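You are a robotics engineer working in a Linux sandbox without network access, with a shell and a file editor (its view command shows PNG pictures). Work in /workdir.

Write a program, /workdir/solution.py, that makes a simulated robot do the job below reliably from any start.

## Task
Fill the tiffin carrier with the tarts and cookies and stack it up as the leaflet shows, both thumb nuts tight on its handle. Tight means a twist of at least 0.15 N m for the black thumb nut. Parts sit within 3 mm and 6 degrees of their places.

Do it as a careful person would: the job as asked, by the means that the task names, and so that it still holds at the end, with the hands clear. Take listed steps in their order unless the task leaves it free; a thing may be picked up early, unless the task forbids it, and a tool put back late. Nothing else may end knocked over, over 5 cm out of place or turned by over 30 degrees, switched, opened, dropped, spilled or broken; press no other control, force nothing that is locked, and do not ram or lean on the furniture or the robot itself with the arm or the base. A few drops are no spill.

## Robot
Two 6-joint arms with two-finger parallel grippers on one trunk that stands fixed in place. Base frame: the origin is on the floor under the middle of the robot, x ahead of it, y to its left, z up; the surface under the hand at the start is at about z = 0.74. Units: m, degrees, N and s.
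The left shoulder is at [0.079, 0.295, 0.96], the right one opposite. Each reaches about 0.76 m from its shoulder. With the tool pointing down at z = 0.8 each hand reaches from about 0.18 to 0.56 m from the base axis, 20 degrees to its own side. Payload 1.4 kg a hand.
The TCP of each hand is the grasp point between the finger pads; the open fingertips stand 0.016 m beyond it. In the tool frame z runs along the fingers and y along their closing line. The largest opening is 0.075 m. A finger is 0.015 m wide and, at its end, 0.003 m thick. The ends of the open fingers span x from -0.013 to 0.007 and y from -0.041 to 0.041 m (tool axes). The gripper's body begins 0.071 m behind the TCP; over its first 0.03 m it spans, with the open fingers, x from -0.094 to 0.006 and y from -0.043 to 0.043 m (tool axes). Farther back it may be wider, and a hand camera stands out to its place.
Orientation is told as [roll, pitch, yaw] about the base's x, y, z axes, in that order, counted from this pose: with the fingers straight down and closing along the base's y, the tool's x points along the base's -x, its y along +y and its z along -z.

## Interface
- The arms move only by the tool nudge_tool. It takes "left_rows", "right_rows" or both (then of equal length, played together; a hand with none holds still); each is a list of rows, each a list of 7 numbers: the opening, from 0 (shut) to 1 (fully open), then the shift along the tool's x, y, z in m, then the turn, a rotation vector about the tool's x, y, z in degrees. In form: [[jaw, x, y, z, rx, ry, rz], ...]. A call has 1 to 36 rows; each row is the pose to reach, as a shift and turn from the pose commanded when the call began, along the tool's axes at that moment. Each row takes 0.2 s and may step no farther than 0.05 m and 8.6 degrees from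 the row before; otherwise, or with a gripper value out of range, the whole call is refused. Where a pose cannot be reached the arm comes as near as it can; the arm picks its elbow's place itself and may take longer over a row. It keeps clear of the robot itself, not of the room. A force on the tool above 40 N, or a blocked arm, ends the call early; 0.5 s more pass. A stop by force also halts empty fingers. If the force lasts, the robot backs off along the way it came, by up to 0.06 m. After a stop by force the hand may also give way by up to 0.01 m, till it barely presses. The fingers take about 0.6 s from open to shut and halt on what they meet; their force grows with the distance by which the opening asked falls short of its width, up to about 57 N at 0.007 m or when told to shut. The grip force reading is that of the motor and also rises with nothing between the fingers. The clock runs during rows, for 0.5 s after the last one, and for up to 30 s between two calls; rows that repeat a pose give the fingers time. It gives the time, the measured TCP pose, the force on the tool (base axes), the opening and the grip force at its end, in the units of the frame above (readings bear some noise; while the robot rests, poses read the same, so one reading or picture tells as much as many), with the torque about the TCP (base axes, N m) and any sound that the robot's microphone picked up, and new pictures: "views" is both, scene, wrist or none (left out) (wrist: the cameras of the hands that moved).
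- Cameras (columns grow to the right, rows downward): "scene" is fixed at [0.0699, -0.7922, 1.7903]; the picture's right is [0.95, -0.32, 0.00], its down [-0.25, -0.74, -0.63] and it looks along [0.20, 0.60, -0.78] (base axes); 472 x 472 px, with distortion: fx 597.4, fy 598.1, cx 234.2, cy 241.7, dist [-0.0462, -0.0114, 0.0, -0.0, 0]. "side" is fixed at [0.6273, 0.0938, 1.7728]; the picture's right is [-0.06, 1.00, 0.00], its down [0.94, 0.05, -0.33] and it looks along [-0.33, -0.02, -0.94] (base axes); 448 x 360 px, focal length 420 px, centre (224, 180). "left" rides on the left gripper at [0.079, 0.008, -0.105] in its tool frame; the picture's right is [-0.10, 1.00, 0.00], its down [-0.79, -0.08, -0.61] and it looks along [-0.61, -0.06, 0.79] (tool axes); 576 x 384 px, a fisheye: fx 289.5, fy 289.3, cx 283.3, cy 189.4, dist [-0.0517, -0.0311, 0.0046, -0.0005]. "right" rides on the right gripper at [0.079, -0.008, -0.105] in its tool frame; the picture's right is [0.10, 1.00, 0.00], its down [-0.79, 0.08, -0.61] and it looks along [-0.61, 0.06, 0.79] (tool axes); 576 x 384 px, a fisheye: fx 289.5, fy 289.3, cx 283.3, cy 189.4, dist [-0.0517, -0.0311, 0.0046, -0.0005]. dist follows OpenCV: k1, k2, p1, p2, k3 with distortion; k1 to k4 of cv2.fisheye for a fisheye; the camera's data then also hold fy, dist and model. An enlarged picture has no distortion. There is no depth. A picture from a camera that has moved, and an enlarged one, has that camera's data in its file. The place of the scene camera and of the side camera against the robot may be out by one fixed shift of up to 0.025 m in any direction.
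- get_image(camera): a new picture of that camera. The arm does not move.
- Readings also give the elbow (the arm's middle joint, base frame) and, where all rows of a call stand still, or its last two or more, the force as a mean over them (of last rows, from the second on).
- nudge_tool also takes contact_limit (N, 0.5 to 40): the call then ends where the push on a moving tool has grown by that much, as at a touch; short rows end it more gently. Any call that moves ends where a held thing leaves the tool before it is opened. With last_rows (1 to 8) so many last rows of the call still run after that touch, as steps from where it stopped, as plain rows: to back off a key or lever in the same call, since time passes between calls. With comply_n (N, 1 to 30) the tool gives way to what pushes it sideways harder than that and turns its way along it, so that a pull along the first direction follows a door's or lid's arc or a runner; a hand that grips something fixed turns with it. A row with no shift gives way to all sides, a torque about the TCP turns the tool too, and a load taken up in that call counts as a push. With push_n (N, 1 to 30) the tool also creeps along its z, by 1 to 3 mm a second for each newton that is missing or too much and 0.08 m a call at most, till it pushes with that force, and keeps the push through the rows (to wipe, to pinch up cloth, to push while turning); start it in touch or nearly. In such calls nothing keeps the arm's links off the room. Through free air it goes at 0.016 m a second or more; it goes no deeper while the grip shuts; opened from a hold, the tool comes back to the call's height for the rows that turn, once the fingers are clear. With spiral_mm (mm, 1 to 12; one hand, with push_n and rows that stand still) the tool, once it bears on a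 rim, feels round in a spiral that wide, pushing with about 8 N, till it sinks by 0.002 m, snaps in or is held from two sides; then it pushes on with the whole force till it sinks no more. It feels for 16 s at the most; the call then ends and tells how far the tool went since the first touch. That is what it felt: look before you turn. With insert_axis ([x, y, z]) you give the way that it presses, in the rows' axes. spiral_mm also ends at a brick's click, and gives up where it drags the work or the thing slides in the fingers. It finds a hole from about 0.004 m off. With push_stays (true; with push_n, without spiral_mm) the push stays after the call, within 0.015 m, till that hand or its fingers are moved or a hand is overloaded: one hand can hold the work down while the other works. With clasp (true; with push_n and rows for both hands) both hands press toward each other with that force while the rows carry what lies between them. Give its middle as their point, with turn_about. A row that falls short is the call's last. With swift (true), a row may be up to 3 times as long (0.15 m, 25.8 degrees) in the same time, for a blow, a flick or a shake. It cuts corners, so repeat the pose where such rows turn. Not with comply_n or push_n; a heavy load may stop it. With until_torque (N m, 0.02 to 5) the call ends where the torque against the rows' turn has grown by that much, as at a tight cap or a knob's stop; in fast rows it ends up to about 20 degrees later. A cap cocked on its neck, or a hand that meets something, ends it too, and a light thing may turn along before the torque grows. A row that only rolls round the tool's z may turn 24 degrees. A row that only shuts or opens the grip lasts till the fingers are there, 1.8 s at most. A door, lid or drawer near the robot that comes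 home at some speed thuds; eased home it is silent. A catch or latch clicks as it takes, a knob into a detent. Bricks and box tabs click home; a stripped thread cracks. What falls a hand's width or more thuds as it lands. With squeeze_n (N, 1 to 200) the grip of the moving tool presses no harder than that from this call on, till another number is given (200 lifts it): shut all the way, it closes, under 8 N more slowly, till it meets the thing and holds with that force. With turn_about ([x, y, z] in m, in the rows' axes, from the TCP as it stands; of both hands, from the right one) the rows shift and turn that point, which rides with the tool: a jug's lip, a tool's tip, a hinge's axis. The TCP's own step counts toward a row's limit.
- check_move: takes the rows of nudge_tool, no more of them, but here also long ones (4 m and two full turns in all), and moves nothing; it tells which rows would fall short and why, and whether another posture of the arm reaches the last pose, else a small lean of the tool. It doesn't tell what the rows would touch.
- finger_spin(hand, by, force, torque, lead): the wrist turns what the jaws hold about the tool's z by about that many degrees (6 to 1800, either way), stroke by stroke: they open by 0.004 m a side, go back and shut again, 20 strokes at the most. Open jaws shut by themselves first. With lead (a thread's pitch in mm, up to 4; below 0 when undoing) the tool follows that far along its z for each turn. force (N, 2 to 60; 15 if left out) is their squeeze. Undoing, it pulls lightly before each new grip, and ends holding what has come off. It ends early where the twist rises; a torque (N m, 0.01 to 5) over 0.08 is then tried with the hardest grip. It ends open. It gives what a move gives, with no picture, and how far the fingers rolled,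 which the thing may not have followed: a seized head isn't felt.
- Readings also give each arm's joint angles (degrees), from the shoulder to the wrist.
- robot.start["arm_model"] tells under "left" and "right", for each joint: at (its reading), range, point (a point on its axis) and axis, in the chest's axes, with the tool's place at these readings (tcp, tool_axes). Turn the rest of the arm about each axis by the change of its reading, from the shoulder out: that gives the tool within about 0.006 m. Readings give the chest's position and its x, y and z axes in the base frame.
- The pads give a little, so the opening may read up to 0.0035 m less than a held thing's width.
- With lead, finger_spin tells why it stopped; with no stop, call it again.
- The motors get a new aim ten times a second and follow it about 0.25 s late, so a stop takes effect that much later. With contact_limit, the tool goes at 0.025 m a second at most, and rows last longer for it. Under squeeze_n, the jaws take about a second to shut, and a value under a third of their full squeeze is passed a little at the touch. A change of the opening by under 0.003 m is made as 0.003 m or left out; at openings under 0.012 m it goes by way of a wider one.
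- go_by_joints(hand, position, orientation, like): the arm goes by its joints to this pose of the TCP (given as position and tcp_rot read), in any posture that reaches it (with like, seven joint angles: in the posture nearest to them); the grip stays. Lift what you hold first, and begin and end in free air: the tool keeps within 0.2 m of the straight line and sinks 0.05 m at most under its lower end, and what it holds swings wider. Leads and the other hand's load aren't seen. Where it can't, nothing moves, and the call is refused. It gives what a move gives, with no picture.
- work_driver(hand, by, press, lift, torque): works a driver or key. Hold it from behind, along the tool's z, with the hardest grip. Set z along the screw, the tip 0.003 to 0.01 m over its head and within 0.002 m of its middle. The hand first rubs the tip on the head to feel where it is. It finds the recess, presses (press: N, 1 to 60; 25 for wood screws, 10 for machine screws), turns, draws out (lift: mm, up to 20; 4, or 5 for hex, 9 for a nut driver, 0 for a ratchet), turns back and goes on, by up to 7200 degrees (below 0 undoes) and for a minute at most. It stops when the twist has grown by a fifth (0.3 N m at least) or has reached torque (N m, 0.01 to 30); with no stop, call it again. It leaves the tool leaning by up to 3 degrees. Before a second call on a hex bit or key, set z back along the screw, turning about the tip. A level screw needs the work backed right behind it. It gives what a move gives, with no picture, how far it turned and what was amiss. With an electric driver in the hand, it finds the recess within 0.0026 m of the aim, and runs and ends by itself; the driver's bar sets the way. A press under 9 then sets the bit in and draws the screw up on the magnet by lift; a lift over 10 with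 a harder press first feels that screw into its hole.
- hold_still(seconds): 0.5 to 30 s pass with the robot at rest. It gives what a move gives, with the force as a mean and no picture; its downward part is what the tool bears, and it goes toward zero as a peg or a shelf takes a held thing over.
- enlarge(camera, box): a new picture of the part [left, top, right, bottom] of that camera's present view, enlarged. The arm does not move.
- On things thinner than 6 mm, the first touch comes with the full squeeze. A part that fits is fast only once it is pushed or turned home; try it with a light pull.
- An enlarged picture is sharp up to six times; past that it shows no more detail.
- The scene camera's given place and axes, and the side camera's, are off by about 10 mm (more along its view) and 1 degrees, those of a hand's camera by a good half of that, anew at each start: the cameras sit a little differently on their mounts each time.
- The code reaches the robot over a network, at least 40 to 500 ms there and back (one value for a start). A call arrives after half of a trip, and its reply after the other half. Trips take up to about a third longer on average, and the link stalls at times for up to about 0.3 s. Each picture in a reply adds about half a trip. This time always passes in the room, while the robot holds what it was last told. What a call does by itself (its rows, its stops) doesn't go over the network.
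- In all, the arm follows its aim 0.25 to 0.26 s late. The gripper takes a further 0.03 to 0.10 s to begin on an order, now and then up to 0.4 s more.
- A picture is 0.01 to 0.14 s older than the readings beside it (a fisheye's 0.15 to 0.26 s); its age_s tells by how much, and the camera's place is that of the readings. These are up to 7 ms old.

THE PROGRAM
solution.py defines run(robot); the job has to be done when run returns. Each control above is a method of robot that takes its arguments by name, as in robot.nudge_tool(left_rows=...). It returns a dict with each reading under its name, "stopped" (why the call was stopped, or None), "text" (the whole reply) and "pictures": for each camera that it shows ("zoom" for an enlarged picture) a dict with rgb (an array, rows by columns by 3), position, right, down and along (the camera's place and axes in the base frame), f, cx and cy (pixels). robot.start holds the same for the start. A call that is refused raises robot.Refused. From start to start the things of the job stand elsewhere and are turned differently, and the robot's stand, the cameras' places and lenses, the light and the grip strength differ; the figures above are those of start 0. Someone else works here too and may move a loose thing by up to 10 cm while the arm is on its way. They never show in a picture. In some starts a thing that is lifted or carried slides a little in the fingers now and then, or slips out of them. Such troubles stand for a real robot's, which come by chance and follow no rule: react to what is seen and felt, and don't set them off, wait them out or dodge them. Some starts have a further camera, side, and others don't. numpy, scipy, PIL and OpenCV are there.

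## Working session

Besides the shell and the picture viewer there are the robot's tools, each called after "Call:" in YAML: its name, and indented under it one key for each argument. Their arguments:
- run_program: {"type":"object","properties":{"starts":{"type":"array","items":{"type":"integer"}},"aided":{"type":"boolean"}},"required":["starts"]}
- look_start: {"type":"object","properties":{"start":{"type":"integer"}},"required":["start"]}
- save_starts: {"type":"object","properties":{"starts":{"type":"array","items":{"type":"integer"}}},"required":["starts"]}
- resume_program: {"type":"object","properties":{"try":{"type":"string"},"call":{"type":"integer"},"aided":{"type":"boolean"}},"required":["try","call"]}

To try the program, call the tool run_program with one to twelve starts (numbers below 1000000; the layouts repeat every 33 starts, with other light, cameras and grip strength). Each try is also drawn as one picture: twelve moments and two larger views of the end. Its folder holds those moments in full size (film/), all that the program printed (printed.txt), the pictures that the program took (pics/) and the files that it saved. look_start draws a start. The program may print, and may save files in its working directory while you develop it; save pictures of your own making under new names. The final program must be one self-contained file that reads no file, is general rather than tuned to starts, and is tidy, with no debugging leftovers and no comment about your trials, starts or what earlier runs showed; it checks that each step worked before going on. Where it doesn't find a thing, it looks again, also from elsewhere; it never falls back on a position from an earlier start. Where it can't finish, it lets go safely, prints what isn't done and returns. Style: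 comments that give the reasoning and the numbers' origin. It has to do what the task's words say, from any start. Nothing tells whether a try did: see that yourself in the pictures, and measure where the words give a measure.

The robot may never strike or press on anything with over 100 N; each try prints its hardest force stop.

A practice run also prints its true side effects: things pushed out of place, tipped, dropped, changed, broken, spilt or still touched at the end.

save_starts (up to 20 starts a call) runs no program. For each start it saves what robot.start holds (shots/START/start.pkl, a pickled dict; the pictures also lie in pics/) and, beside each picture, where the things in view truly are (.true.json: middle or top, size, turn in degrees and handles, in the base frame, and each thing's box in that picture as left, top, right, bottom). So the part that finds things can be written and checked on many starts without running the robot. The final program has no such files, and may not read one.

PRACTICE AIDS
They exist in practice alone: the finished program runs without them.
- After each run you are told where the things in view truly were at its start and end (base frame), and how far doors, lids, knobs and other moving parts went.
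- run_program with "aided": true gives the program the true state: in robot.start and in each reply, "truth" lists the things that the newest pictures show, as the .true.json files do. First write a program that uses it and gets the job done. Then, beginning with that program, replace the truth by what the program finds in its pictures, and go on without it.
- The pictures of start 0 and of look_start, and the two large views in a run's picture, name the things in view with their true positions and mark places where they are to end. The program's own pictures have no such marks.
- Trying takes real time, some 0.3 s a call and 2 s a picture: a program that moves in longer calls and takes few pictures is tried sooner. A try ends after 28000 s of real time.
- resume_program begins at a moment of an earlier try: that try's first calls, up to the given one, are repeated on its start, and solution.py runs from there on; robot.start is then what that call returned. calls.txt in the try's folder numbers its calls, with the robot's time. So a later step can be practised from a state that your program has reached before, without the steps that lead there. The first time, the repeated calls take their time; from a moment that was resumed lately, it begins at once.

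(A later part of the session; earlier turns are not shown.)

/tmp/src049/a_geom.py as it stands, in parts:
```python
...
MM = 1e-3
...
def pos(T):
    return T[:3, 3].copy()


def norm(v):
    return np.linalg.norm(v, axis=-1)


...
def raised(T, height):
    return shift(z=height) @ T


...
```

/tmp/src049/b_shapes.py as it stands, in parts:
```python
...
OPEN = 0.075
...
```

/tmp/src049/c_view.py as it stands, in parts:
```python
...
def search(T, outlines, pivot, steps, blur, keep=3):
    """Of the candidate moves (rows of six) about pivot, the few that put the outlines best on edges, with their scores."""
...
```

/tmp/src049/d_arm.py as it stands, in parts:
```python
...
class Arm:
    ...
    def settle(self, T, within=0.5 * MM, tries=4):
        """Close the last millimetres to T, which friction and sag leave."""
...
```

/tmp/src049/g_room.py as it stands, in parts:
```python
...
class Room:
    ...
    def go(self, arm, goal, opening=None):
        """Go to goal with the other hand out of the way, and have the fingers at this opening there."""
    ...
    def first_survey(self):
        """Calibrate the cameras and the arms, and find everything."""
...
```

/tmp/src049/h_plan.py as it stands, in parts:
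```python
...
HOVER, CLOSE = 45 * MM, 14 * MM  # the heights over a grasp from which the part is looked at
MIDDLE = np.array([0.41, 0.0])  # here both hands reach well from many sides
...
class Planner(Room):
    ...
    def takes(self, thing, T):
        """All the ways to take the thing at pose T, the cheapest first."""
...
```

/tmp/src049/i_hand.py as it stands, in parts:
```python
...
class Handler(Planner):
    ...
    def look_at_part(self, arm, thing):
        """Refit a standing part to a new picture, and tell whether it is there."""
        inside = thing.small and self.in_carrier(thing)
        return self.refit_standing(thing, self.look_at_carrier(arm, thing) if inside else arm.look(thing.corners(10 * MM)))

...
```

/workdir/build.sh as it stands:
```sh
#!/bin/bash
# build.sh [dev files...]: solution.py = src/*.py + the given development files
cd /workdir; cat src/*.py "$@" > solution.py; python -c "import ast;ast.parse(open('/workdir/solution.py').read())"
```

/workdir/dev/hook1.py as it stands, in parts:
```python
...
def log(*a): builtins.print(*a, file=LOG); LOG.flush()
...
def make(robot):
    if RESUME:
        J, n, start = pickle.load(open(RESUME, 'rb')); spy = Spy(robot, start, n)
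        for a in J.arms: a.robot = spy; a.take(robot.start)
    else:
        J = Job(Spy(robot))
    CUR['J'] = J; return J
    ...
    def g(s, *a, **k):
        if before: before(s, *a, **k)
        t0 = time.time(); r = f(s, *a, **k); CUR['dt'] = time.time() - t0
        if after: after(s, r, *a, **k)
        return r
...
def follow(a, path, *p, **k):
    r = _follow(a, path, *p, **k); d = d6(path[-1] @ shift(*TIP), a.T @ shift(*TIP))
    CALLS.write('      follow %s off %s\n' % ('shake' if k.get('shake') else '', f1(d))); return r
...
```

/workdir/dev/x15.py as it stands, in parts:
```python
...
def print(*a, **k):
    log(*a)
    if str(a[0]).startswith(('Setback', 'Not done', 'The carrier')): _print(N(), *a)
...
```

```bash
cd /workdir; python - <<'E'
import glob,re,collections,numpy as np
D=collections.defaultdict(list)
for f in sorted(glob.glob('runs/042*/log.txt')):
    for l in open(f):
        if l.startswith('VAR'): k=0
        if l.startswith('RES'):
            v=l.split()[1]; m=re.search(r'(\d+\.\d)/(\d+\.\d)!?@(\S+)',l)
            D[v,41.4-3*((k-1)%3) if k else 41.4].append([float(x) for x in m.groups()]); k+=1
for v,a in sorted(D.items()):
    if v[0]=='P28': continue
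    a=np.array(a); h=np.histogram(a[:,0],np.arange(21,28.1,.5))[0]; print(v,len(a),' '.join('%2d'%x for x in h),'dur',np.percentile(a[:,2],[5,50,95]), 'F',np.percentile(a[:,1],[5,50,95]))
f='runs/042_start13/log.txt'
L=[l.strip() for l in open(f) if l.startswith(('RES S1.6','VAR S1.6'))][:43]
print(' '.join(l[9:].split(' up')[0] for l in L))
E
grep "^71[4-9] \|^72[0-9] " runs/049_start142/calls.log | sed 's/pos.*\] w/w/' | tr '\n' ';'
```

```text
('S1.6', 35.4) 88  0  0  1  0  0  2  3 15 26  3 13 17  8  0 dur [1.5 1.7 2.3] F [1.235 2.7   4.6  ]
('S1.6', 38.4) 94  0  0  0  0  0  0  2 16 32  5 14 17  8  0 dur [1.7 1.9 2.3] F [1.2 2.6 3.6]
('S1.6', 41.4) 103  0  0  0  0  0  2  2 14 37  3 12 21 11  0 dur [1.9  2.1  2.58] F [1.21 2.5  3.8 ]
('S2', 35.4) 105  0  0  0  0  0  0  2 20 46  0  6 18 13  0 dur [1.5 1.7 1.9] F [1.2  2.9  3.98]
('S2', 38.4) 115  1  0  1  0  0  1  0 13 53  3  7 19 16  0 dur [1.7  1.9  2.33] F [1.37 2.9  3.73]
('S2', 41.4) 125  0  0  0  0  1  0  3 23 39  6  8 22 23  0 dur [1.9  2.1  2.38] F [1.4 2.6 4. ]
('S2.5', 35.4) 49  0  0  3  4  5  1  1 12  7  4 11  1  0  0 dur [1.6  1.8  2.36] F [1.54 2.9  7.1 ]
('S2.5', 38.4) 52  0  0  2  4  4  0  1  9  9  3 15  4  0  0 dur [1.7  1.9  2.59] F [1.5   2.85  6.745]
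('S2.5', 41.4) 66  0  0  2  3  6  3  2 11 17  2 15  2  2  0 dur [2.   2.15 2.7 ] F [1.425 3.25  7.3  ]
('S3', 35.4) 67  1  0  1  4 14 18  6  9  4  4  4  2  0  0 dur [1.5 1.7 2.3] F [1.8  5.1  6.54]
('S3', 38.4) 71  0  1  0 10 11 16  5  7  7  3  8  3  0  0 dur [1.7  2.   2.55] F [1.95 4.7  6.65]
('S3', 41.4) 85  0  0  2  6 14 23  5 11  7  3 10  2  0  0 dur [2.  2.2 2.8] F [1.9  4.7  7.14]
chocolate 328.0 -168.1 751.8 right 25.2/2.8@2.1 25.0/3.1@2.1 24.7/3.6@1.9 25.2/2.7@1.9 26.6/1.7@2.1 25.2/2.4@1.9 26.6/1.3@1.7 26.9/1.2@2.4 25.2/2.7@1.9 25.0/3.0@1.7 26.4/1.7@2.2 25.0/3.2@1.9 24.7/3.1@1.7 25.2/3.2@2.1 25.0/2.8@1.8 26.4/2.7@1.7 25.0/2.5@2.1 24.7/3.2@1.9 26.9/1.0@1.8 24.7/3.5@2.1 26.9/1.3@1.9 24.7/4.0@1.7 26.9/1.9@2.2 26.4/1.8@1.7 25.0/3.4@1.7 26.4/1.9@2.2 26.6/1.4@1.9 25.2/2.9@1.7 26.6/1.5@2.0 26.9/1.8@2.1 25.2/2.7@1.7 26.6/2.0@2.3 26.9/1.0@2.1 27.1/1.2@1.7 24.7/3.2@2.1 26.9/1.2@1.9 24.7/2.9@1.7 25.2/2.5@2.1 25.0/2.5@1.9 25.4/3.0@1.8 26.6/1.5@2.1 25.2/3.0@1.9
714 right rows 3 w 24.9 gf 13.3 {'squeeze_n': 1.8};715 right rows 8 w 20.1 gf 6.6 ;718 right rows 6 w 20.1 gf 5.9 ;719 right rows 7 w 20.1 gf 5.9 ;720 right rows 13 w 20.1 gf 6.0 ;723 right rows 10 w 20.1 gf 5.8 ;724 right rows 10 w 20.1 gf 5.7 ;725 right rows 16 w 20.1 gf 5.2 ;728 right rows 3 w 35.1 gf 0.2 ;729 right rows 16 w 35.1 gf 0.0 ;
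```

```bash
cd /workdir; cat runs/041*/log.txt | grep "^RES" | awk '{v=$2; n[v]++; if (n[v]<=9) s[v]=s[v]" "$3 ($4!="up"?" "$4:"")} END{for (v in n) print v, n[v], s[v]}' | cut -c1-330
```

```text
S1 240  28.1/0.4@2.0  28.3/0.6@2.1  28.3/0.3@2.0  25.9/2.1@2.1  28.1/0.9@2.1  28.3/0.9@2.0  28.3/0.3@2.1  28.3/0.4@2.1 28.6/0.2@2.1 
S2 240  27.1/1.6@2.3  24.7/3.5@2.1  27.1/1.4@2.1  26.6/2.1@2.1  26.9/1.3@2.0  25.4/3.4@2.3  25.2/3.1@2.1  25.0/3.3@2.1 25.4/3.3@2.1 
J1 168  26.4/2.0!@1.3  24.2/6.4!@1.2  26.6/0.0@0.9  26.6/0.1@1.4  26.6/0.1@0.9  26.6/0.1@1.4  26.6/0.2@1.4  26.6/0.0@1.4 26.6/0.1@1.4 
J 216  26.4/1.8!@1.2  26.6/1.4@1.5  26.2/0.2!@1.1  26.2/0.1@1.5  26.2/0.0@1.5  26.2/0.3@1.5  26.2/0.1@1.5  26.2/0.1@1.5 26.2/0.1@1.5 
P1 216  19.2/8.0!@1.9  25.9/0.1@2.3  25.0/0.1@2.1  25.0/0.2@2.1  25.0/0.2@2.1  25.9/0.1@1.9  25.0/0.0@2.2  25.9/0.0@1.9 25.0/0.0@2.1 
```

```bash
cd /workdir; cat runs/041*/log.txt | awk '/^VAR/{if (s) print s; s=$2" "$3":"; k=0} /^RES/{k++; if (k<=9) s=s" "$3} END{print s}' | grep -v "^S2" | sort | cut -c1-170; grep -h -m3 "stopped" runs/041_start9/log.txt | cut -c1-330
```

```text
J cashew: 26.2/1.3!@1.2 25.7/2.4!@1.1 25.1/2.6!@1.1 25.1/3.4!@1.6 25.1/3.8@1.4 26.2/1.9!@1.1 25.7/2.4@1.5 25.1/3.5@1.4 26.2/1.7!@1.2
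J cashew: 26.4/1.8!@1.2 26.6/1.4@1.5 26.2/0.2!@1.1 26.2/0.1@1.5 26.2/0.0@1.5 26.2/0.3@1.5 26.2/0.1@1.5 26.2/0.1@1.5 26.2/0.1@1.5
J cashew: 26.4/2.5!@1.7 26.6/1.8@1.5 25.2/3.9!@1.7 26.4/1.6!@1.7 26.6/1.6@1.5 25.2/3.2!@1.1 26.4/1.5!@1.7 26.9/1.8@1.5 25.4/2.8!@1.1
J chocolate: 25.7/2.7!@1.2 25.7/2.5!@1.3 26.0/1.7!@1.7 26.4/1.6!@1.3 26.7/1.9@1.7 25.7/2.4!@1.2 25.7/1.8!@1.3 25.7/2.2!@1.3 26.0/1.8!@2.1
J chocolate: 26.4/1.7@1.3 24.8/2.8!@1.0 26.4/1.8!@1.2 26.8/2.1@1.4 25.6/2.2!@1.1 25.2/3.3!@1.0 26.4/1.9!@1.8 23.6/6.5!@1.1 26.8/0.1@1.4
J pineapple: 25.1/3.5!@1.2 26.5/1.5!@1.2 25.7/2.2!@1.1 25.4/2.8!@1.6 24.8/3.4!@1.1 26.2/1.7!@1.6 24.6/4.1!@1.0 25.4/2.5!@1.2 25.7/2.6!@1.1
J pineapple: 26.4/1.7!@1.3 26.7/1.3@1.5 25.7/2.7!@1.2 26.0/2.1!@1.8 26.4/1.7!@1.2 26.7/1.4@1.5 26.0/1.7!@1.5 26.4/1.7!@1.3 26.7/1.2@1.6
J pineapple: 26.7/1.9@1.4 25.7/2.6!@1.3 25.7/3.0!@1.1 25.4/3.3!@1.5 26.7/1.8@1.4 25.4/2.4!@1.0 25.1/2.9!@1.0 26.4/1.7!@1.1 26.0/0.4!@1.2
J pineapple: 26.7/2.2@1.3 25.7/2.5!@1.0 25.7/2.6!@1.5 25.7/2.1!@1.5 26.0/2.6!@1.1 26.4/1.8!@1.4 26.7/1.8@1.4 25.7/2.7!@1.0 25.7/1.9!@1.0
J1 cashew: 25.4/2.9!@1.6 25.4/2.5!@1.6 25.7/2.6!@1.6 25.4/2.7!@1.6 25.1/1.8!@1.6 25.1/2.4!@1.6 26.2/1.0@1.4 26.5/1.0@0.9 25.4/2.8!@1.5
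J1 cashew: 25.6/2.6!@1.0 25.2/2.8!@1.1 26.4/1.9!@1.7 26.8/2.3@1.3 25.2/2.9!@1.0 26.8/1.2@1.3 25.6/2.4!@1.1 25.6/2.1!@1.1 25.6/2.6!@1.1
J1 cashew: 26.6/1.2@0.9 25.2/3.2!@1.1 26.4/1.1!@1.3 26.9/1.6@1.4 25.4/3.8!@1.0 26.6/1.4@0.9 25.0/3.5!@1.6 26.4/2.2!@1.1 26.4/1.5!@1.3
J1 chocolate: 25.4/2.5!@1.2 25.4/3.1!@1.7 25.7/2.6!@2.0 26.0/1.7!@1.3 26.4/1.3!@1.4 26.7/1.6@1.5 26.0/1.9!@1.3 26.4/1.9!@1.3 26.7/1.2@1.4
J1 chocolate: 25.7/1.7!@1.1 25.4/2.3@1.0 26.7/2.0@1.6 25.7/2.8@1.0 25.1/2.9!@1.1 26.7/1.3@1.0 25.4/2.8!@1.3 26.0/1.9!@1.3 26.4/1.5!@1.3
J1 chocolate: 26.4/2.0!@1.3 24.2/6.4!@1.2 26.6/0.0@0.9 26.6/0.1@1.4 26.6/0.1@0.9 26.6/0.1@1.4 26.6/0.2@1.4 26.6/0.0@1.4 26.6/0.1@1.4
J1 chocolate: 26.7/1.8!@1.3 25.7/2.2!@1.1 26.0/1.8!@1.1 26.4/1.8!@1.2 26.0/0.0!@1.6 26.0/0.1@0.7 26.0/0.0@1.2 26.0/0.1@1.3 26.0/0.0@1.2
P1 cashew: 25.4/2.7!@2.0 26.7/15.0!@2.2 25.4/2.9!@2.1 26.7/1.3@2.1 25.4/3.4!@2.1 27.8/1.1@2.6 27.0/1.7@2.1 26.7/1.8!@2.4 25.4/3.5!@2.0
P1 cashew: 26.4/0.1!@2.4 25.4/0.4@2.0 25.7/0.5@1.9 25.7/0.4@1.9 25.7/0.4@2.0 25.7/0.3@2.0 25.7/0.5@2.0 25.7/0.1@2.0 26.0/0.1@2.1
P1 chocolate: 26.6/0.0!@2.7 25.7/0.1@2.0 25.7/0.0@2.1 26.6/0.1@1.9 26.4/0.1@1.8 25.4/0.0@2.1 25.4/0.1@2.1 26.4/0.1@2.2 26.6/0.0@1.9
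P1 chocolate: 27.0/1.6@1.9 25.4/2.5!@2.4 26.4/2.0!@2.6 25.1/3.0!@1.9 25.7/2.1!@1.8 27.0/1.4@2.0 27.0/1.8!@2.1 27.0/1.4!@2.1 25.4/3.0!@2.6
P1 pineapple: 19.2/11.1!@2.0 25.7/0.0@2.2 25.7/0.0@2.3 26.7/0.1@1.9 25.7/0.1@2.2 25.7/0.0@2.1 25.7/0.1@2.1 26.7/0.0@1.9 26.7/0.0@2.0
P1 pineapple: 19.2/8.0!@1.9 25.9/0.1@2.3 25.0/0.1@2.1 25.0/0.2@2.1 25.0/0.2@2.1 25.9/0.1@1.9 25.0/0.0@2.2 25.9/0.0@1.9 25.0/0.0@2.1
P1 pineapple: 25.6/2.3!@1.9 25.2/2.9!@1.8 26.4/0.0!@2.2 25.6/0.3@2.1 25.6/0.5@2.0 25.6/0.5@2.0 25.6/0.5@2.1 25.6/0.3@2.0 25.6/0.1@2.0
P1 pineapple: 27.0/2.0@2.4 24.8/3.8!@2.2 27.3/1.4@1.9 26.4/3.4!@2.2 27.0/0.2@2.0 26.0/0.1@2.4 25.1/0.4@2.2 25.1/0.6@2.1 25.4/0.5@2.2
P1 pineapple: 28.1/0.6@2.1 26.2/0.9!@2.4 27.0/1.7!@2.2 24.6/4.2!@2.3 25.4/3.4!@2.1 26.7/2.0!@2.2 25.4/2.5!@2.1 27.3/1.3!@2.1 25.9/0.0@2.0
S1 cashew: 25.6/2.6@2.0 24.4/4.9@2.5 26.8/1.4@2.1 23.2/14.6@2.5 26.4/0.8@2.0 26.4/0.1@2.0 26.4/0.4@2.0 22.4/5.3@2.7 26.4/0.4@2.2
S1 cashew: 26.7/1.4@2.1 27.0/1.2@2.4 26.7/1.7@2.0 28.8/0.8@2.2 27.0/1.1@2.2 29.1/0.9@2.1 29.5/1.2@2.2 28.5/0.6@2.2 26.7/1.3@2.4
S1 cashew: 28.2/0.3@2.0 27.3/1.3@2.5 24.2/3.8@2.5 23.9/4.6@2.5 25.7/2.3@1.8 25.1/2.8@1.9 24.2/4.5@2.5 28.2/0.7@2.0 23.9/4.7@2.6
S1 cashew: 28.2/0.6@2.2 28.2/1.3@2.2 28.5/0.5@2.2 26.0/2.5@2.2 28.2/0.4@2.2 28.2/1.4@2.1 28.5/1.1@2.2 28.5/0.7@2.2 24.5/5.0@2.7
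S1 chocolate: 25.2/2.8@2.6 28.3/0.6@2.1 28.3/0.2@2.1 28.3/0.5@2.1 28.3/0.3@2.1 25.0/3.3@2.5 28.3/0.8@2.1 25.7/2.9@2.2 26.9/1.1@2.1
S1 chocolate: 25.7/2.2@1.8 27.0/1.1@1.8 28.2/1.3@1.9 28.2/0.5@1.9 25.7/3.1@1.8 25.4/2.6@2.0 23.9/5.0@2.5 25.4/3.0@2.0 26.7/1.5@2.2
S1 chocolate: 27.0/1.2@2.0 28.1/0.5@2.1 28.4/0.7@2.0 28.4/0.5@2.1 28.6/0.3@2.1 24.0/5.3@2.6 28.1/1.0@2.1 28.1/0.7@2.1 28.4/0.5@2.0
S1 chocolate: 28.0/1.0@2.0 25.6/2.6@2.0 24.0/4.9@2.5 25.6/2.5@2.0 24.0/4.5@2.5 28.0/0.9@2.0 28.4/0.6@2.0 22.8/15.6@2.6 18.0/1.2@2.9
S1 chocolate: 28.1/0.5@2.0 23.5/5.4@2.6 25.1/2.9@2.1 24.0/4.9@2.5 28.1/0.5@2.1 25.7/2.2@2.3 25.1/3.1@2.1 26.5/2.0@2.2 25.1/2.8@2.1
S1 pineapple: 28.1/0.4@2.0 28.3/0.6@2.1 28.3/0.3@2.0 25.9/2.1@2.1 28.1/0.9@2.1 28.3/0.9@2.0 28.3/0.3@2.1 28.3/0.4@2.1 28.6/0.2@2.1
  [442 nudge_tool] stopped in row 3 (right hand): the held thing left the tool; the commanded pose is now the measured one
  [444 nudge_tool] stopped in row 3 (right hand): the held thing left the tool; the commanded pose is now the measured one
  [446 nudge_tool] stopped in row 3 (right hand): the held thing left the tool; the commanded pose is now the measured one
```

```bash
cd /workdir; cat > /tmp/g5.py <<'E'
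import glob,re,numpy as np,sys
for d in sorted(glob.glob('runs/04[9]_start*'))+sorted(glob.glob('runs/047_start*')):
    T={int(l.split()[0]):float(l.split()[1]) for l in open(d+'/calls.txt') if l[:1].isdigit()}
    out=[];w0={}
    for l in open(d+'/calls.log'):
        m=re.match(r'(\d+) (\w+) rows (\d+) pos .* w (\S+) gf (\S+)(.*)',l)
        if not m: continue
        n=int(m[1])
        if "'squeeze_n': 1.8" in m[6]: out.append((m[2][0],float(m[4]),float(m[5]),T[n]-T[n-1]-(w0[m[2]]-41.4)/15))
        w0[m[2]]=float(m[4])
    if not out: continue
    med=np.median([o[3] for o in out])
    print(d[5:], '%.1f'%med,' '.join('%s%.1f%s'%(o[0] if o[0]=='l' else '',o[1],'(%+.1f,F%.0f)'%(o[3]-med,o[2]) if o[3]-med>.28 or o[1]<24.3 else '') for o in sorted(out,key=lambda o:o[1])))
E
python /tmp/g5.py
```

```text
049_start138 2.1 24.8 24.8 l24.8 24.9 25.0 l25.0 l25.0 25.0 l25.0 l25.2 l25.3 25.3 l25.3 25.3 l26.6 l26.8 l27.3(+0.7,F1)
049_start139 2.3 24.7 24.7 l24.7 25.0 25.0 l25.0 l25.0 25.2 l25.2 25.2 26.4 26.4 26.4 l26.6(+0.3,F2) 26.9
049_start141 2.4 l23.5(+0.5,F6) l24.4 24.4 24.9 25.2 l25.2 25.5 25.5 26.4 26.4 l26.4 26.4(+0.3,F2) l27.0 28.7(+0.8,F1) l30.2(+4.5,F2)
049_start142 2.3 22.5(+0.5,F12) 23.4(+0.7,F5) l23.7(+0.6,F5) 24.0(-0.0,F4) l24.9 24.9 24.9 24.9(+0.7,F13) 24.9 l25.5 l25.5 26.4 l26.7 26.7 27.0 27.3 27.3
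049_start145 2.1 l24.7 l24.7 l24.8 l24.8 l25.0 25.4 l25.4 25.4 l25.6 26.5 l26.5 26.6 26.8
049_start146 2.2 23.9(+0.5,F4) 24.8 25.0 25.2 l25.2 25.2 25.4 25.6 26.7 26.7 26.7 l26.7(+0.5,F2) 26.9
049_start148 2.1 l24.3(+0.5,F4) l24.7 l25.1 l25.1 l25.1 l25.5 l25.5 l25.5 l26.2 26.6 27.0 l27.0
049_start151 2.5 23.8(+0.5,F5) l23.8(+0.5,F5) 24.8 24.8 24.8 25.2 25.2 25.2 25.6 25.6 26.3 l26.3 26.6 27.0
049_start152 2.4 23.8(+0.5,F5) l24.8 24.8 l25.2 l25.5 25.8 26.2 l26.2 26.2 26.5 l26.5 l26.5(+0.4,F2) 26.9
049_start156 2.4 23.3(+0.3,F6) l23.7(+0.3,F5) 23.7(+0.4,F6) 24.1(+0.3,F4) 24.8 24.8 25.2 l25.2 25.2 25.5 l26.3 l26.6 27.0 l27.0(+0.6,F1)
049_start160 2.5 24.8 24.8 24.8 l25.0 25.0 l25.0 l25.0 25.3(+0.5,F3) 25.5 l25.5 l26.5 l26.5(+0.3,F2) 27.0
049_start163 2.6 24.6 l24.8 25.0 l25.1 25.2 25.2 25.2 25.5 26.5 26.7 26.9 27.2
047_start101 2.3 l24.4 24.7 l24.7 24.7 l24.7 24.7 l25.0 25.0 l25.0 25.0 25.2 25.2 25.2 25.5 l27.3(+1.5,F1)
047_start102 2.3 l22.5(+1.0,F6) 24.1(-0.0,F3) l24.3 24.5(+0.7,F4) l24.7 24.7 24.7 24.7(+1.4,F3) l24.8 24.8 25.0 25.0 25.4 l25.4 l25.6(+0.6,F2) l25.6(+0.5,F2) 26.5 l26.6 26.8 26.8 26.8 27.4(+1.0,F1)
047_start103 2.4 23.8(+0.5,F6) l24.0(+0.5,F5) 24.7 l24.7 l25.0 25.0 l25.0 l25.0 l25.2 l25.7 l26.4 26.4 l26.4 l26.6 l27.1
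047_start104 2.4 l18.6(+0.8,F6) l19.8(-0.0,F4) l20.1(+0.2,F3) l20.1(+1.0,F6) l22.0(+0.4,F11) 23.6(+0.4,F5) l23.6(+0.4,F5) 24.3 l25.1 l25.1 l25.1 l25.5 25.5 l25.5 l26.2 l26.2 l26.2(+0.8,F2) l26.6 l27.0 l27.4(+0.8,F1)
047_start107 2.8 24.6 l24.8 l24.8 24.8 l24.8 24.9 l25.0 25.2 25.2 25.2(+0.9,F3) l25.3(+0.4,F2) 25.4 25.6(+0.5,F3) 26.5(+0.4,F2) 26.6 26.7(+0.3,F2) 26.8
047_start110 2.5 0.0(+2.0,F10) 0.0(+2.0,F10) 0.0(+2.0,F11) 0.0(+2.0,F16) l21.1(+0.4,F4) 23.3(+1.1,F6) l23.7(+0.9,F5) 24.4 24.8 24.8 24.8 l24.8 24.8 l25.2 25.2 25.5 l25.5(+0.5,F3) 26.3 26.3 26.6(+0.3,F2) 27.0 27.0 27.0 l27.0(+0.5,F2)
047_start111 2.2 l23.4(+1.0,F10) l24.8 24.8 l24.8 l24.8(+0.7,F3) l24.8 l24.8(+1.1,F4) l25.1 l25.1 25.1 25.1 l25.4 l25.4 l25.4 l26.4(+0.4,F2) l26.7 26.7 l27.1(+0.4,F1) 27.1 l27.1 l27.1
047_start116 2.4 l0.0(+1.9,F0) 22.6(+0.5,F16) 23.7(+0.4,F4) 24.8 l24.8 l24.8(+0.6,F3) 24.8 24.8 24.8 24.8 l24.8 25.2 25.2 l25.2 25.2 26.3 26.3 26.3 l26.6(+4.6,F3) l29.2(+4.5,F1)
047_start122 2.3 23.7(+0.5,F5) l24.7 24.7(+0.4,F4) l25.0 25.0 25.0 25.0 25.2 l25.2 25.2 25.5 l25.5 26.3 l26.5 l26.5
047_start125 2.4 24.7 24.7 25.1 25.1 25.1 25.5 l25.5 25.5 26.2 26.6 26.6 l26.6 26.6 27.0(+0.7,F1)
047_start126 2.2 l23.6(+0.6,F6) 23.9(+0.4,F4) l24.3 l24.7 l25.1 l25.1 l25.1 l25.5 l26.2(+0.3,F2) l26.6 l26.6 l26.6 26.6 l27.0 l35.0
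047_start131 2.1 l24.8 24.8 24.8 25.1 26.2 l27.0 l27.1(+0.3,F2) 27.1 27.1
```

```bash
cd /workdir; python - <<'E'
import glob,re,collections,numpy as np
D=collections.defaultdict(list)
for f in sorted(glob.glob('runs/04[12]*/log.txt')):
    R=[]
    for l in open(f):
        if l.startswith('VAR'): k=0; dead=False
        if l.startswith('RES') and l.split()[1][0]=='S':
            v=l.split()[1]; m=re.search(r'(\d+\.\d)/(\d+\.\d)!?@(\S+)',l); w,F,t=map(float,m.groups())
            w0=41.4-3*((k-1)%3) if k and '042' in f else 41.4; k+=1
            if not dead: R.append((v,w,F,t-(w0-w)/15))
            dead|=w<22.6 or F>8
    med=np.median([r[3] for r in R])
    for r in R: D[r[0],r[3]-med>.2].append(r[1:3])
print('bins 21..29.5 by .5')
for v,a in sorted(D.items()):
    a=np.array(a); h=np.histogram(a[:,0],np.arange(21,29.6,.5))[0]; print('%-15s %3d'%(v,len(a)),' '.join('%3d'%x for x in h),'F>8',(a[:,1]>8).sum(),'minF',np.sort(a[:,1])[:6])
E
```

```text
bins 21..29.5 by .5
('S1', np.False_) 120   0   0   0   1   0   0   0   2  15  15   1   7  10   0  50  17   2 F>8 0 minF [0.1 0.2 0.2 0.3 0.3 0.3]
('S1', np.True_)  46   0   1   0   3   3   5  15   4   4   0   0   4   6   0   1   0   0 F>8 5 minF [0.6 0.8 1.  1.2 1.3 1.3]
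('S1.6', np.False_) 222   0   0   0   0   0   0   0  39  92  10  31  30  19   0   0   0   0 F>8 0 minF [0.1 0.7 0.9 0.9 1.1 1.1]
('S1.6', np.True_)  63   0   0   1   0   0   4   7   6   3   1   8  25   8   0   0   0   0 F>8 1 minF [1.  1.  1.  1.  1.2 1.2]
('S2', np.False_) 483   0   0   0   0   0   0   0  95 213  20  22  70  61   0   0   0   0 F>8 0 minF [0.  0.1 0.9 0.9 0.9 1. ]
('S2', np.True_)  74   1   0   1   1   1   1   5   2   2   1   7  21  31   0   0   0   0 F>8 2 minF [0.5 1.  1.1 1.1 1.1 1.2]
('S2.5', np.False_) 103   0   0   0   0   3   1   4  30  32   6  20   6   1   0   0   0   0 F>8 0 minF [1.4 1.4 1.5 1.5 1.5 1.5]
('S2.5', np.True_)  54   0   0   5   5  11   3   0   1   1   3  21   1   1   0   0   0   0 F>8 5 minF [1.2 1.2 1.2 1.3 1.5 1.5]
('S3', np.False_) 160   0   0   0   4  17  51  16  23  17   9  18   5   0   0   0   0   0 F>8 0 minF [1.5 1.7 1.8 1.8 1.8 1.8]
('S3', np.True_)  47   1   1   3   9  19   4   0   0   1   1   4   2   0   0   0   0   0 F>8 2 minF [0.6 1.6 1.7 1.7 1.9 2. ]
```

```bash
cd /workdir; cat > dev/x24.py <<'E'
def run(robot):
    J = make(robot); J.first_survey(); rng = np.random.default_rng(int(abs(robot.start['left_position'][0]) * 1e5))
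    def call(arm, rows, **k):
        t0 = arm.reply['t']; arm.call('nudge_tool', **{arm.side + '_rows': rows}, **k); arm.opening = rows[-1][0] * OPEN
        return '%.2f %.1f %.2f %d' % (arm.width * 1000, arm.reply[arm.side + '_grip_force'], arm.reply['t'] - t0, bool(arm.reply['stopped']))
    ps = sorted([t for t in J.loose if t.kind == 'pastry' and t.doubt < .1], key=lambda t: norm(pos(t.T)[:2] - MIDDLE)); n = 0
    for t in ps:
        if n >= 330: break
        try:
            t.examined = True; ms = J.takes(t, t.T)
            if not ms or ms[0].cost > 12: continue
            m = ms[0]; arm, g = m.arm, m.grasp; t.T = m.start
            J.go(arm, raised(t.T @ g.T, HOVER), g.opening)
            if not J.look_at_part(arm, t): continue
            arm.follow([raised(t.T @ g.T, CLOSE)], pace=.01, shake=True, rest=0)
            if not J.look_at_part(arm, t): continue
            P = t.T @ g.T; arm.follow([P], pace=.01, shake=True, rest=0); arm.settle(P, within=1.4 * MM)
            log('VAR', t.name, arm.side); y = 0
            for k in range(60):
                if k % 15 == 14:
                    if not J.look_at_part(arm, t): break
                    arm.follow([t.T @ g.T], pace=.01, shake=True, rest=0); y = 0
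                w0 = 41.4 - .3 * rng.integers(5); sq = rng.choice([1.5, 1.8, 2.1]); mode = rng.choice(['plain', 'plain', 'jig', 'one'])
                new = rng.uniform(-2, 2) * MM; dy, y = new - y, new
                a = call(arm, [[w0 / 75, 0, 0, 0, 0, 0, 0], [w0 / 75, 0, dy, 0, 0, 0, 0]])
                rows = {'plain': [[0] * 7] * 3, 'one': [[0] * 7], 'jig': [[0, 0, 0, 0, 0, 0, .3 * ((i + 1) % 2)] for i in range(8)]}[mode]
                b = call(arm, rows, squeeze_n=float(sq)); w, F = arm.width, arm.reply[arm.side + '_grip_force']
                c = call(arm, [[0, 0, 0, -.001, 0, 0, 0], [0, 0, 0, 0, 0, 0, 0]]) if mode != 'plain' or k % 3 == 0 else '0 0 0 0'
                log('RES', mode, sq, '%.1f' % w0, a, b, c); n += 1
                if min(w, arm.width) < .0226 or F > 8: break
            call(arm, [[.55, 0, 0, 0, 0, 0, 0]] * 2); arm.follow([raised(arm.T, .045)])
        except (Failed, robot.Refused) as e:
            log('ERR', e)
def print(*a, **k): log(*a)
E
./build.sh dev/hook0.py dev/hook1.py dev/x24.py
```

```text
(no output)
```

Call:
run_program:
  starts: [142,156,141,151,138,163]

```text
start 142: the program ran to its end; ended at 951 s after 536 calls; force stops 0; side effects: tiffin cashew3 broken; picture: runs/050_start142/film.png
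truly, at the start (base frame, m): tiffin carrier base middle [0.519, -0.015, 0.803], turned -103.0 degrees; green tiffin tier middle [0.361, 0.31, 0.755], turned -96.0 degrees; baked pineapple tart middle [0.558, -0.187, 0.759], turned -118.0 degrees; baked pineapple tart middle [0.587, -0.294, 0.759], turned -65.0 degrees; baked pineapple tart middle [0.63, -0.063, 0.751], turned -143.0 degrees; baked pineapple tart middle [0.679, 0.03, 0.751], turned -154.0 degrees; yellow tiffin tier middle [0.385, 0.149, 0.755], turned 1.0 degrees; chocolate tart middle [0.48, -0.351, 0.751], turned -6.0 degrees; chocolate tart middle [0.312, -0.078, 0.751], turned -162.0 degrees; chocolate tart middle [0.431, -0.145, 0.759], turned -172.0 degrees; chocolate tart middle [0.426, -0.338, 0.751], turned 159.0 degrees; pink tiffin tier middle [0.619, 0.324, 0.755], turned -59.0 degrees; cashew cookie middle [0.355, -0.403, 0.751], turned 160.0 degrees; cashew cookie middle [0.683, -0.148, 0.751], turned 74.0 degrees; cashew cookie middle [0.307, -0.131, 0.751], turned 98.0 degrees; cashew cookie middle [0.667, -0.211, 0.751], turned -153.0 degrees
truly, at the end (base frame, m): tiffin carrier base middle [0.519, -0.015, 0.803], turned -103.0 degrees; green tiffin tier middle [0.361, 0.31, 0.755], turned -96.0 degrees; baked pineapple tart middle [0.558, -0.187, 0.759], turned -118.0 degrees; baked pineapple tart middle [0.587, -0.294, 0.759], turned -65.0 degrees; baked pineapple tart middle [0.649, -0.056, 0.751], turned -149.0 degrees; baked pineapple tart middle [0.697, 0.024, 0.751], turned -148.0 degrees; yellow tiffin tier middle [0.385, 0.149, 0.755], turned 1.0 degrees; chocolate tart middle [0.481, -0.35, 0.751], turned -6.0 degrees; chocolate tart middle [0.313, -0.078,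 0.751], turned -162.0 degrees; chocolate tart middle [0.431, -0.145, 0.759], turned -172.0 degrees; chocolate tart middle [0.426, -0.337, 0.751], turned 159.0 degrees; pink tiffin tier middle [0.619, 0.324, 0.755], turned -59.0 degrees; cashew cookie middle [0.355, -0.403, 0.751], turned 159.0 degrees; cashew cookie middle [0.684, -0.148, 0.751], turned 74.0 degrees; cashew cookie middle [0.309, -0.133, 0.751], turned 98.0 degrees; cashew cookie middle [0.67, -0.212, 0.751], turned -154.0 degrees

start 156: the program ran to its end; ended at 895 s after 489 calls; force stops 0; side effects: tiffin pineapple1 broken; tiffin pineapple2 broken; tiffin chocolate1 broken; tiffin chocolate2 broken; tiffin cashew3 broken; picture: runs/050_start156/film.png
truly, at the start (base frame, m): tiffin carrier base middle [0.468, 0.001, 0.803], turned -92.0 degrees; green tiffin tier middle [0.336, 0.327, 0.755], turned -54.0 degrees; baked pineapple tart middle [0.339, -0.212, 0.759], turned 89.0 degrees; baked pineapple tart middle [0.564, -0.146, 0.751], turned 16.0 degrees; baked pineapple tart middle [0.569, 0.016, 0.751], turned 49.0 degrees; baked pineapple tart middle [0.502, -0.231, 0.759], turned 12.0 degrees; yellow tiffin tier middle [0.352, 0.152, 0.755], turned 2.0 degrees; chocolate tart middle [0.389, -0.193, 0.759], turned -141.0 degrees; chocolate tart middle [0.388, -0.275, 0.759], turned -41.0 degrees; chocolate tart middle [0.403, -0.123, 0.759], turned 84.0 degrees; chocolate tart middle [0.289, -0.133, 0.754], turned 129.0 degrees; pink tiffin tier middle [0.588, 0.35, 0.755], turned -172.0 degrees; cashew cookie middle [0.33, -0.334, 0.751], turned -160.0 degrees; cashew cookie middle [0.621, -0.169, 0.751], turned -29.0 degrees; cashew cookie middle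 [0.278, -0.198, 0.751], turned 117.0 degrees; cashew cookie middle [0.631, -0.246, 0.751], turned -119.0 degrees
truly, at the end (base frame, m): tiffin carrier base middle [0.468, 0.001, 0.803], turned -92.0 degrees; green tiffin tier middle [0.336, 0.327, 0.755], turned -54.0 degrees; baked pineapple tart middle [0.339, -0.212, 0.759], turned 89.0 degrees; baked pineapple tart middle [0.575, -0.142, 0.751], turned 15.0 degrees; baked pineapple tart middle [0.575, 0.019, 0.751], turned 51.0 degrees; baked pineapple tart middle [0.502, -0.231, 0.759], turned 12.0 degrees; yellow tiffin tier middle [0.352, 0.152, 0.755], turned 2.0 degrees; chocolate tart middle [0.389, -0.193, 0.759], turned -141.0 degrees; chocolate tart middle [0.39, -0.277, 0.759], turned -45.0 degrees; chocolate tart middle [0.403, -0.124, 0.759], turned 83.0 degrees; chocolate tart middle [0.27, -0.11, 0.751], turned 153.0 degrees; pink tiffin tier middle [0.588, 0.35, 0.755], turned -172.0 degrees; cashew cookie middle [0.329, -0.335, 0.751], turned -158.0 degrees; cashew cookie middle [0.626, -0.168, 0.751], turned -30.0 degrees; cashew cookie middle [0.278, -0.197, 0.751], turned 117.0 degrees; cashew cookie middle [0.632, -0.247, 0.751], turned -118.0 degrees

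start 141: the program ran to its end; ended at 725 s after 389 calls; force stops 0; side effects: tiffin pineapple0 broken; tiffin cashew1 broken; tiffin cashew2 broken; tiffin cashew3 broken; picture: runs/050_start141/film.png
truly, at the start (base frame, m): tiffin carrier base middle [0.484, 0.088, 0.803], turned -92.0 degrees; green tiffin tier middle [0.286, 0.452, 0.755], turned -94.0 degrees; baked pineapple tart middle [0.272, 0.103, 0.751], turned 95.0 degrees; baked pineapple tart middle [0.306, -0.098, 0.759], turned 165.0 degrees; baked pineapple tart middle [0.262, -0.021, 0.751], turned 73.0 degrees; baked pineapple tart middle [0.679, -0.085, 0.751], turned -130.0 degrees; yellow tiffin tier middle [0.356, 0.251, 0.755], turned -5.0 degrees; chocolate tart middle [0.444, -0.068, 0.759], turned -83.0 degrees; chocolate tart middle [0.373, -0.145, 0.759], turned 175.0 degrees; chocolate tart middle [0.319, -0.017, 0.759], turned 85.0 degrees; chocolate tart middle [0.263, -0.169, 0.751], turned 26.0 degrees; pink tiffin tier middle [0.489, 0.401, 0.755], turned -180.0 degrees; cashew cookie middle [0.242, -0.098, 0.751], turned -51.0 degrees; cashew cookie middle [0.603, -0.13, 0.751], turned -169.0 degrees; cashew cookie middle [0.323, -0.262, 0.751], turned 37.0 degrees; cashew cookie middle [0.615, -0.063, 0.751], turned 124.0 degrees
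truly, at the end (base frame, m): tiffin carrier base middle [0.484, 0.088, 0.803], turned -92.0 degrees; green tiffin tier middle [0.286, 0.452, 0.755], turned -94.0 degrees; baked pineapple tart middle [0.272, 0.109, 0.751], turned 96.0 degrees; baked pineapple tart middle [0.306, -0.098, 0.759], turned 165.0 degrees; baked pineapple tart middle [0.261, -0.021, 0.751], turned 73.0 degrees; baked pineapple tart middle [0.679, -0.083, 0.751], turned -130.0 degrees; yellow tiffin tier middle [0.356, 0.251, 0.755], turned -5.0 degrees; chocolate tart middle [0.444, -0.068, 0.759], turned -83.0 degrees; chocolate tart middle [0.319, -0.017, 0.759], turned 85.0 degrees; chocolate tart middle [0.262, -0.17, 0.751], turned 25.0 degrees; pink tiffin tier middle [0.489, 0.401, 0.755], turned -180.0 degrees; cashew cookie middle [0.24, -0.098, 0.751], turned -52.0 degrees; cashew cookie middle [0.615, -0.125, 0.751], turned -166.0 degrees; cashew cookie middle [0.323, -0.262, 0.751], turned 38.0 degrees; cashew cookie middle [0.615, -0.063, 0.751], turned 123.0 degrees; blue tiffin lid middle [0.539, 0.259, 0.754], turned 11.0 degrees

start 151: the program ran to its end; ended at 766 s after 377 calls; force stops 0; side effects: tiffin chocolate2 broken; tiffin cashew0 broken; picture: runs/050_start151/film.png
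truly, at the start (base frame, m): tiffin carrier base middle [0.461, -0.036, 0.803], turned -91.0 degrees; green tiffin tier middle [0.264, 0.268, 0.755], turned -2.0 degrees; baked pineapple tart middle [0.203, -0.3, 0.751], turned 80.0 degrees; baked pineapple tart middle [0.327, -0.293, 0.759], turned 115.0 degrees; baked pineapple tart middle [0.466, -0.155, 0.756], turned -43.0 degrees; baked pineapple tart middle [0.323, -0.225, 0.759], turned 85.0 degrees; yellow tiffin tier middle [0.296, 0.094, 0.755], turned -1.0 degrees; chocolate tart middle [0.206, -0.223, 0.751], turned 13.0 degrees; chocolate tart middle [0.407, -0.198, 0.759], turned 151.0 degrees; chocolate tart middle [0.356, -0.41, 0.751], turned -57.0 degrees; chocolate tart middle [0.44, -0.329, 0.759], turned 93.0 degrees; pink tiffin tier middle [0.575, 0.286, 0.755], turned 39.0 degrees; cashew cookie middle [0.564, -0.019, 0.751], turned 138.0 degrees; cashew cookie middle [0.553, -0.314, 0.751], turned 59.0 degrees; cashew cookie middle [0.232, -0.408, 0.751], turned -87.0 degrees; cashew cookie middle [0.268, -0.124, 0.751], turned -7.0 degrees
truly, at the end (base frame, m): tiffin carrier base middle [0.461, -0.036, 0.803], turned -91.0 degrees; green tiffin tier middle [0.264, 0.268, 0.755], turned -2.0 degrees; baked pineapple tart middle [0.203, -0.302, 0.751], turned 82.0 degrees; baked pineapple tart middle [0.327, -0.293, 0.759], turned 115.0 degrees; baked pineapple tart middle [0.466, -0.155, 0.756], turned -43.0 degrees; baked pineapple tart middle [0.323, -0.225, 0.759], turned 85.0 degrees; yellow tiffin tier middle [0.296, 0.094, 0.755], turned -1.0 degrees; chocolate tart middle [0.206, -0.223, 0.751], turned 9.0 degrees; chocolate tart middle [0.407, -0.198, 0.759], turned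 151.0 degrees; chocolate tart middle [0.356, -0.409, 0.751], turned -60.0 degrees; chocolate tart middle [0.44, -0.329, 0.759], turned 93.0 degrees; pink tiffin tier middle [0.575, 0.286, 0.755], turned 39.0 degrees; cashew cookie middle [0.563, -0.018, 0.751], turned 138.0 degrees; cashew cookie middle [0.553, -0.313, 0.751], turned 59.0 degrees; cashew cookie middle [0.23, -0.408, 0.751], turned -89.0 degrees; cashew cookie middle [0.268, -0.124, 0.751], turned -7.0 degrees

start 138: the program ran to its end; ended at 792 s after 488 calls; force stops 0; side effects: tiffin chocolate0 broken; tiffin cashew0 broken; picture: runs/050_start138/film.png
truly, at the start (base frame, m): tiffin carrier base middle [0.479, 0.098, 0.803], turned -86.0 degrees; green tiffin tier middle [0.344, 0.423, 0.755], turned -92.0 degrees; baked pineapple tart middle [0.379, 0.037, 0.751], turned -56.0 degrees; baked pineapple tart middle [0.523, -0.204, 0.755], turned 149.0 degrees; baked pineapple tart middle [0.62, -0.07, 0.751], turned -173.0 degrees; baked pineapple tart middle [0.412, -0.263, 0.751], turned -86.0 degrees; yellow tiffin tier middle [0.313, 0.231, 0.755], turned 3.0 degrees; chocolate tart middle [0.253, 0.008, 0.751], turned 67.0 degrees; chocolate tart middle [0.612, 0.016, 0.751], turned 110.0 degrees; chocolate tart middle [0.485, -0.026, 0.759], turned -68.0 degrees; chocolate tart middle [0.359, -0.125, 0.759], turned 6.0 degrees; pink tiffin tier middle [0.478, 0.428, 0.755], turned -90.0 degrees; cashew cookie middle [0.603, 0.071, 0.751], turned -20.0 degrees; cashew cookie middle [0.623, -0.19, 0.751], turned 68.0 degrees; cashew cookie middle [0.389, -0.045, 0.759], turned -50.0 degrees; cashew cookie middle [0.547, -0.024, 0.755], turned 162.0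 degrees
truly, at the end (base frame, m): tiffin carrier base middle [0.479, 0.098, 0.803], turned -86.0 degrees; green tiffin tier middle [0.344, 0.423, 0.755], turned -92.0 degrees; baked pineapple tart middle [0.379, 0.037, 0.751], turned -56.0 degrees; baked pineapple tart middle [0.523, -0.204, 0.755], turned 149.0 degrees; baked pineapple tart middle [0.62, -0.071, 0.751], turned -173.0 degrees; baked pineapple tart middle [0.439, -0.265, 0.751], turned -89.0 degrees; yellow tiffin tier middle [0.313, 0.231, 0.755], turned 3.0 degrees; chocolate tart middle [0.255, 0.008, 0.751], turned 68.0 degrees; chocolate tart middle [0.613, 0.018, 0.751], turned 109.0 degrees; chocolate tart middle [0.485, -0.026, 0.759], turned -68.0 degrees; chocolate tart middle [0.359, -0.125, 0.759], turned 6.0 degrees; pink tiffin tier middle [0.478, 0.428, 0.755], turned -90.0 degrees; cashew cookie middle [0.612, 0.064, 0.751], turned -15.0 degrees; cashew cookie middle [0.624, -0.19, 0.751], turned 69.0 degrees; cashew cookie middle [0.389, -0.045, 0.759], turned -50.0 degrees; cashew cookie middle [0.547, -0.024, 0.755], turned 162.0 degrees

start 163: the program ran to its end; ended at 698 s after 322 calls; force stops 0; side effects: tiffin pineapple1 broken; tiffin chocolate2 broken; tiffin cashew3 broken; picture: runs/050_start163/film.png
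truly, at the start (base frame, m): tiffin carrier base middle [0.5, -0.016, 0.803], turned -8.0 degrees; green tiffin tier middle [0.292, 0.375, 0.755], turned 164.0 degrees; baked pineapple tart middle [0.205, -0.133, 0.751], turned -10.0 degrees; baked pineapple tart middle [0.217, -0.285, 0.751], turned -115.0 degrees; baked pineapple tart middle [0.269, -0.047, 0.751], turned 59.0 degrees; baked pineapple tart middle [0.425, -0.283, 0.759], turned -12.0 degrees; yellow tiffin tier middle [0.3, 0.155, 0.755], turned -3.0 degrees; chocolate tart middle [0.206, -0.007, 0.751], turned -19.0 degrees; chocolate tart middle [0.408, -0.195, 0.759], turned -121.0 degrees; chocolate tart middle [0.36, -0.352, 0.751], turned 102.0 degrees; chocolate tart middle [0.295, -0.353, 0.751], turned -162.0 degrees; pink tiffin tier middle [0.49, 0.303, 0.755], turned 178.0 degrees; cashew cookie middle [0.458, -0.174, 0.759], turned -81.0 degrees; cashew cookie middle [0.523, -0.121, 0.751], turned -159.0 degrees; cashew cookie middle [0.328, -0.208, 0.759], turned -21.0 degrees; cashew cookie middle [0.538, -0.272, 0.751], turned 154.0 degrees
truly, at the end (base frame, m): tiffin carrier base middle [0.5, -0.016, 0.803], turned -8.0 degrees; green tiffin tier middle [0.292, 0.375, 0.755], turned 164.0 degrees; baked pineapple tart middle [0.205, -0.133, 0.751], turned -10.0 degrees; baked pineapple tart middle [0.214, -0.282, 0.751], turned -112.0 degrees; baked pineapple tart middle [0.269, -0.048, 0.751], turned 60.0 degrees; baked pineapple tart middle [0.425, -0.283, 0.759], turned -12.0 degrees; yellow tiffin tier middle [0.3, 0.155, 0.755], turned -3.0 degrees; chocolate tart middle [0.206, -0.007, 0.751], turned -20.0 degrees; chocolate tart middle [0.408, -0.195, 0.759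], turned -121.0 degrees; chocolate tart middle [0.36, -0.352, 0.751], turned 100.0 degrees; chocolate tart middle [0.293, -0.352, 0.751], turned -163.0 degrees; pink tiffin tier middle [0.49, 0.303, 0.755], turned 178.0 degrees; cashew cookie middle [0.458, -0.174, 0.759], turned -81.0 degrees; cashew cookie middle [0.525, -0.117, 0.751], turned -161.0 degrees; cashew cookie middle [0.328, -0.208, 0.759], turned -21.0 degrees; cashew cookie middle [0.539, -0.273, 0.751], turned 154.0 degrees
```

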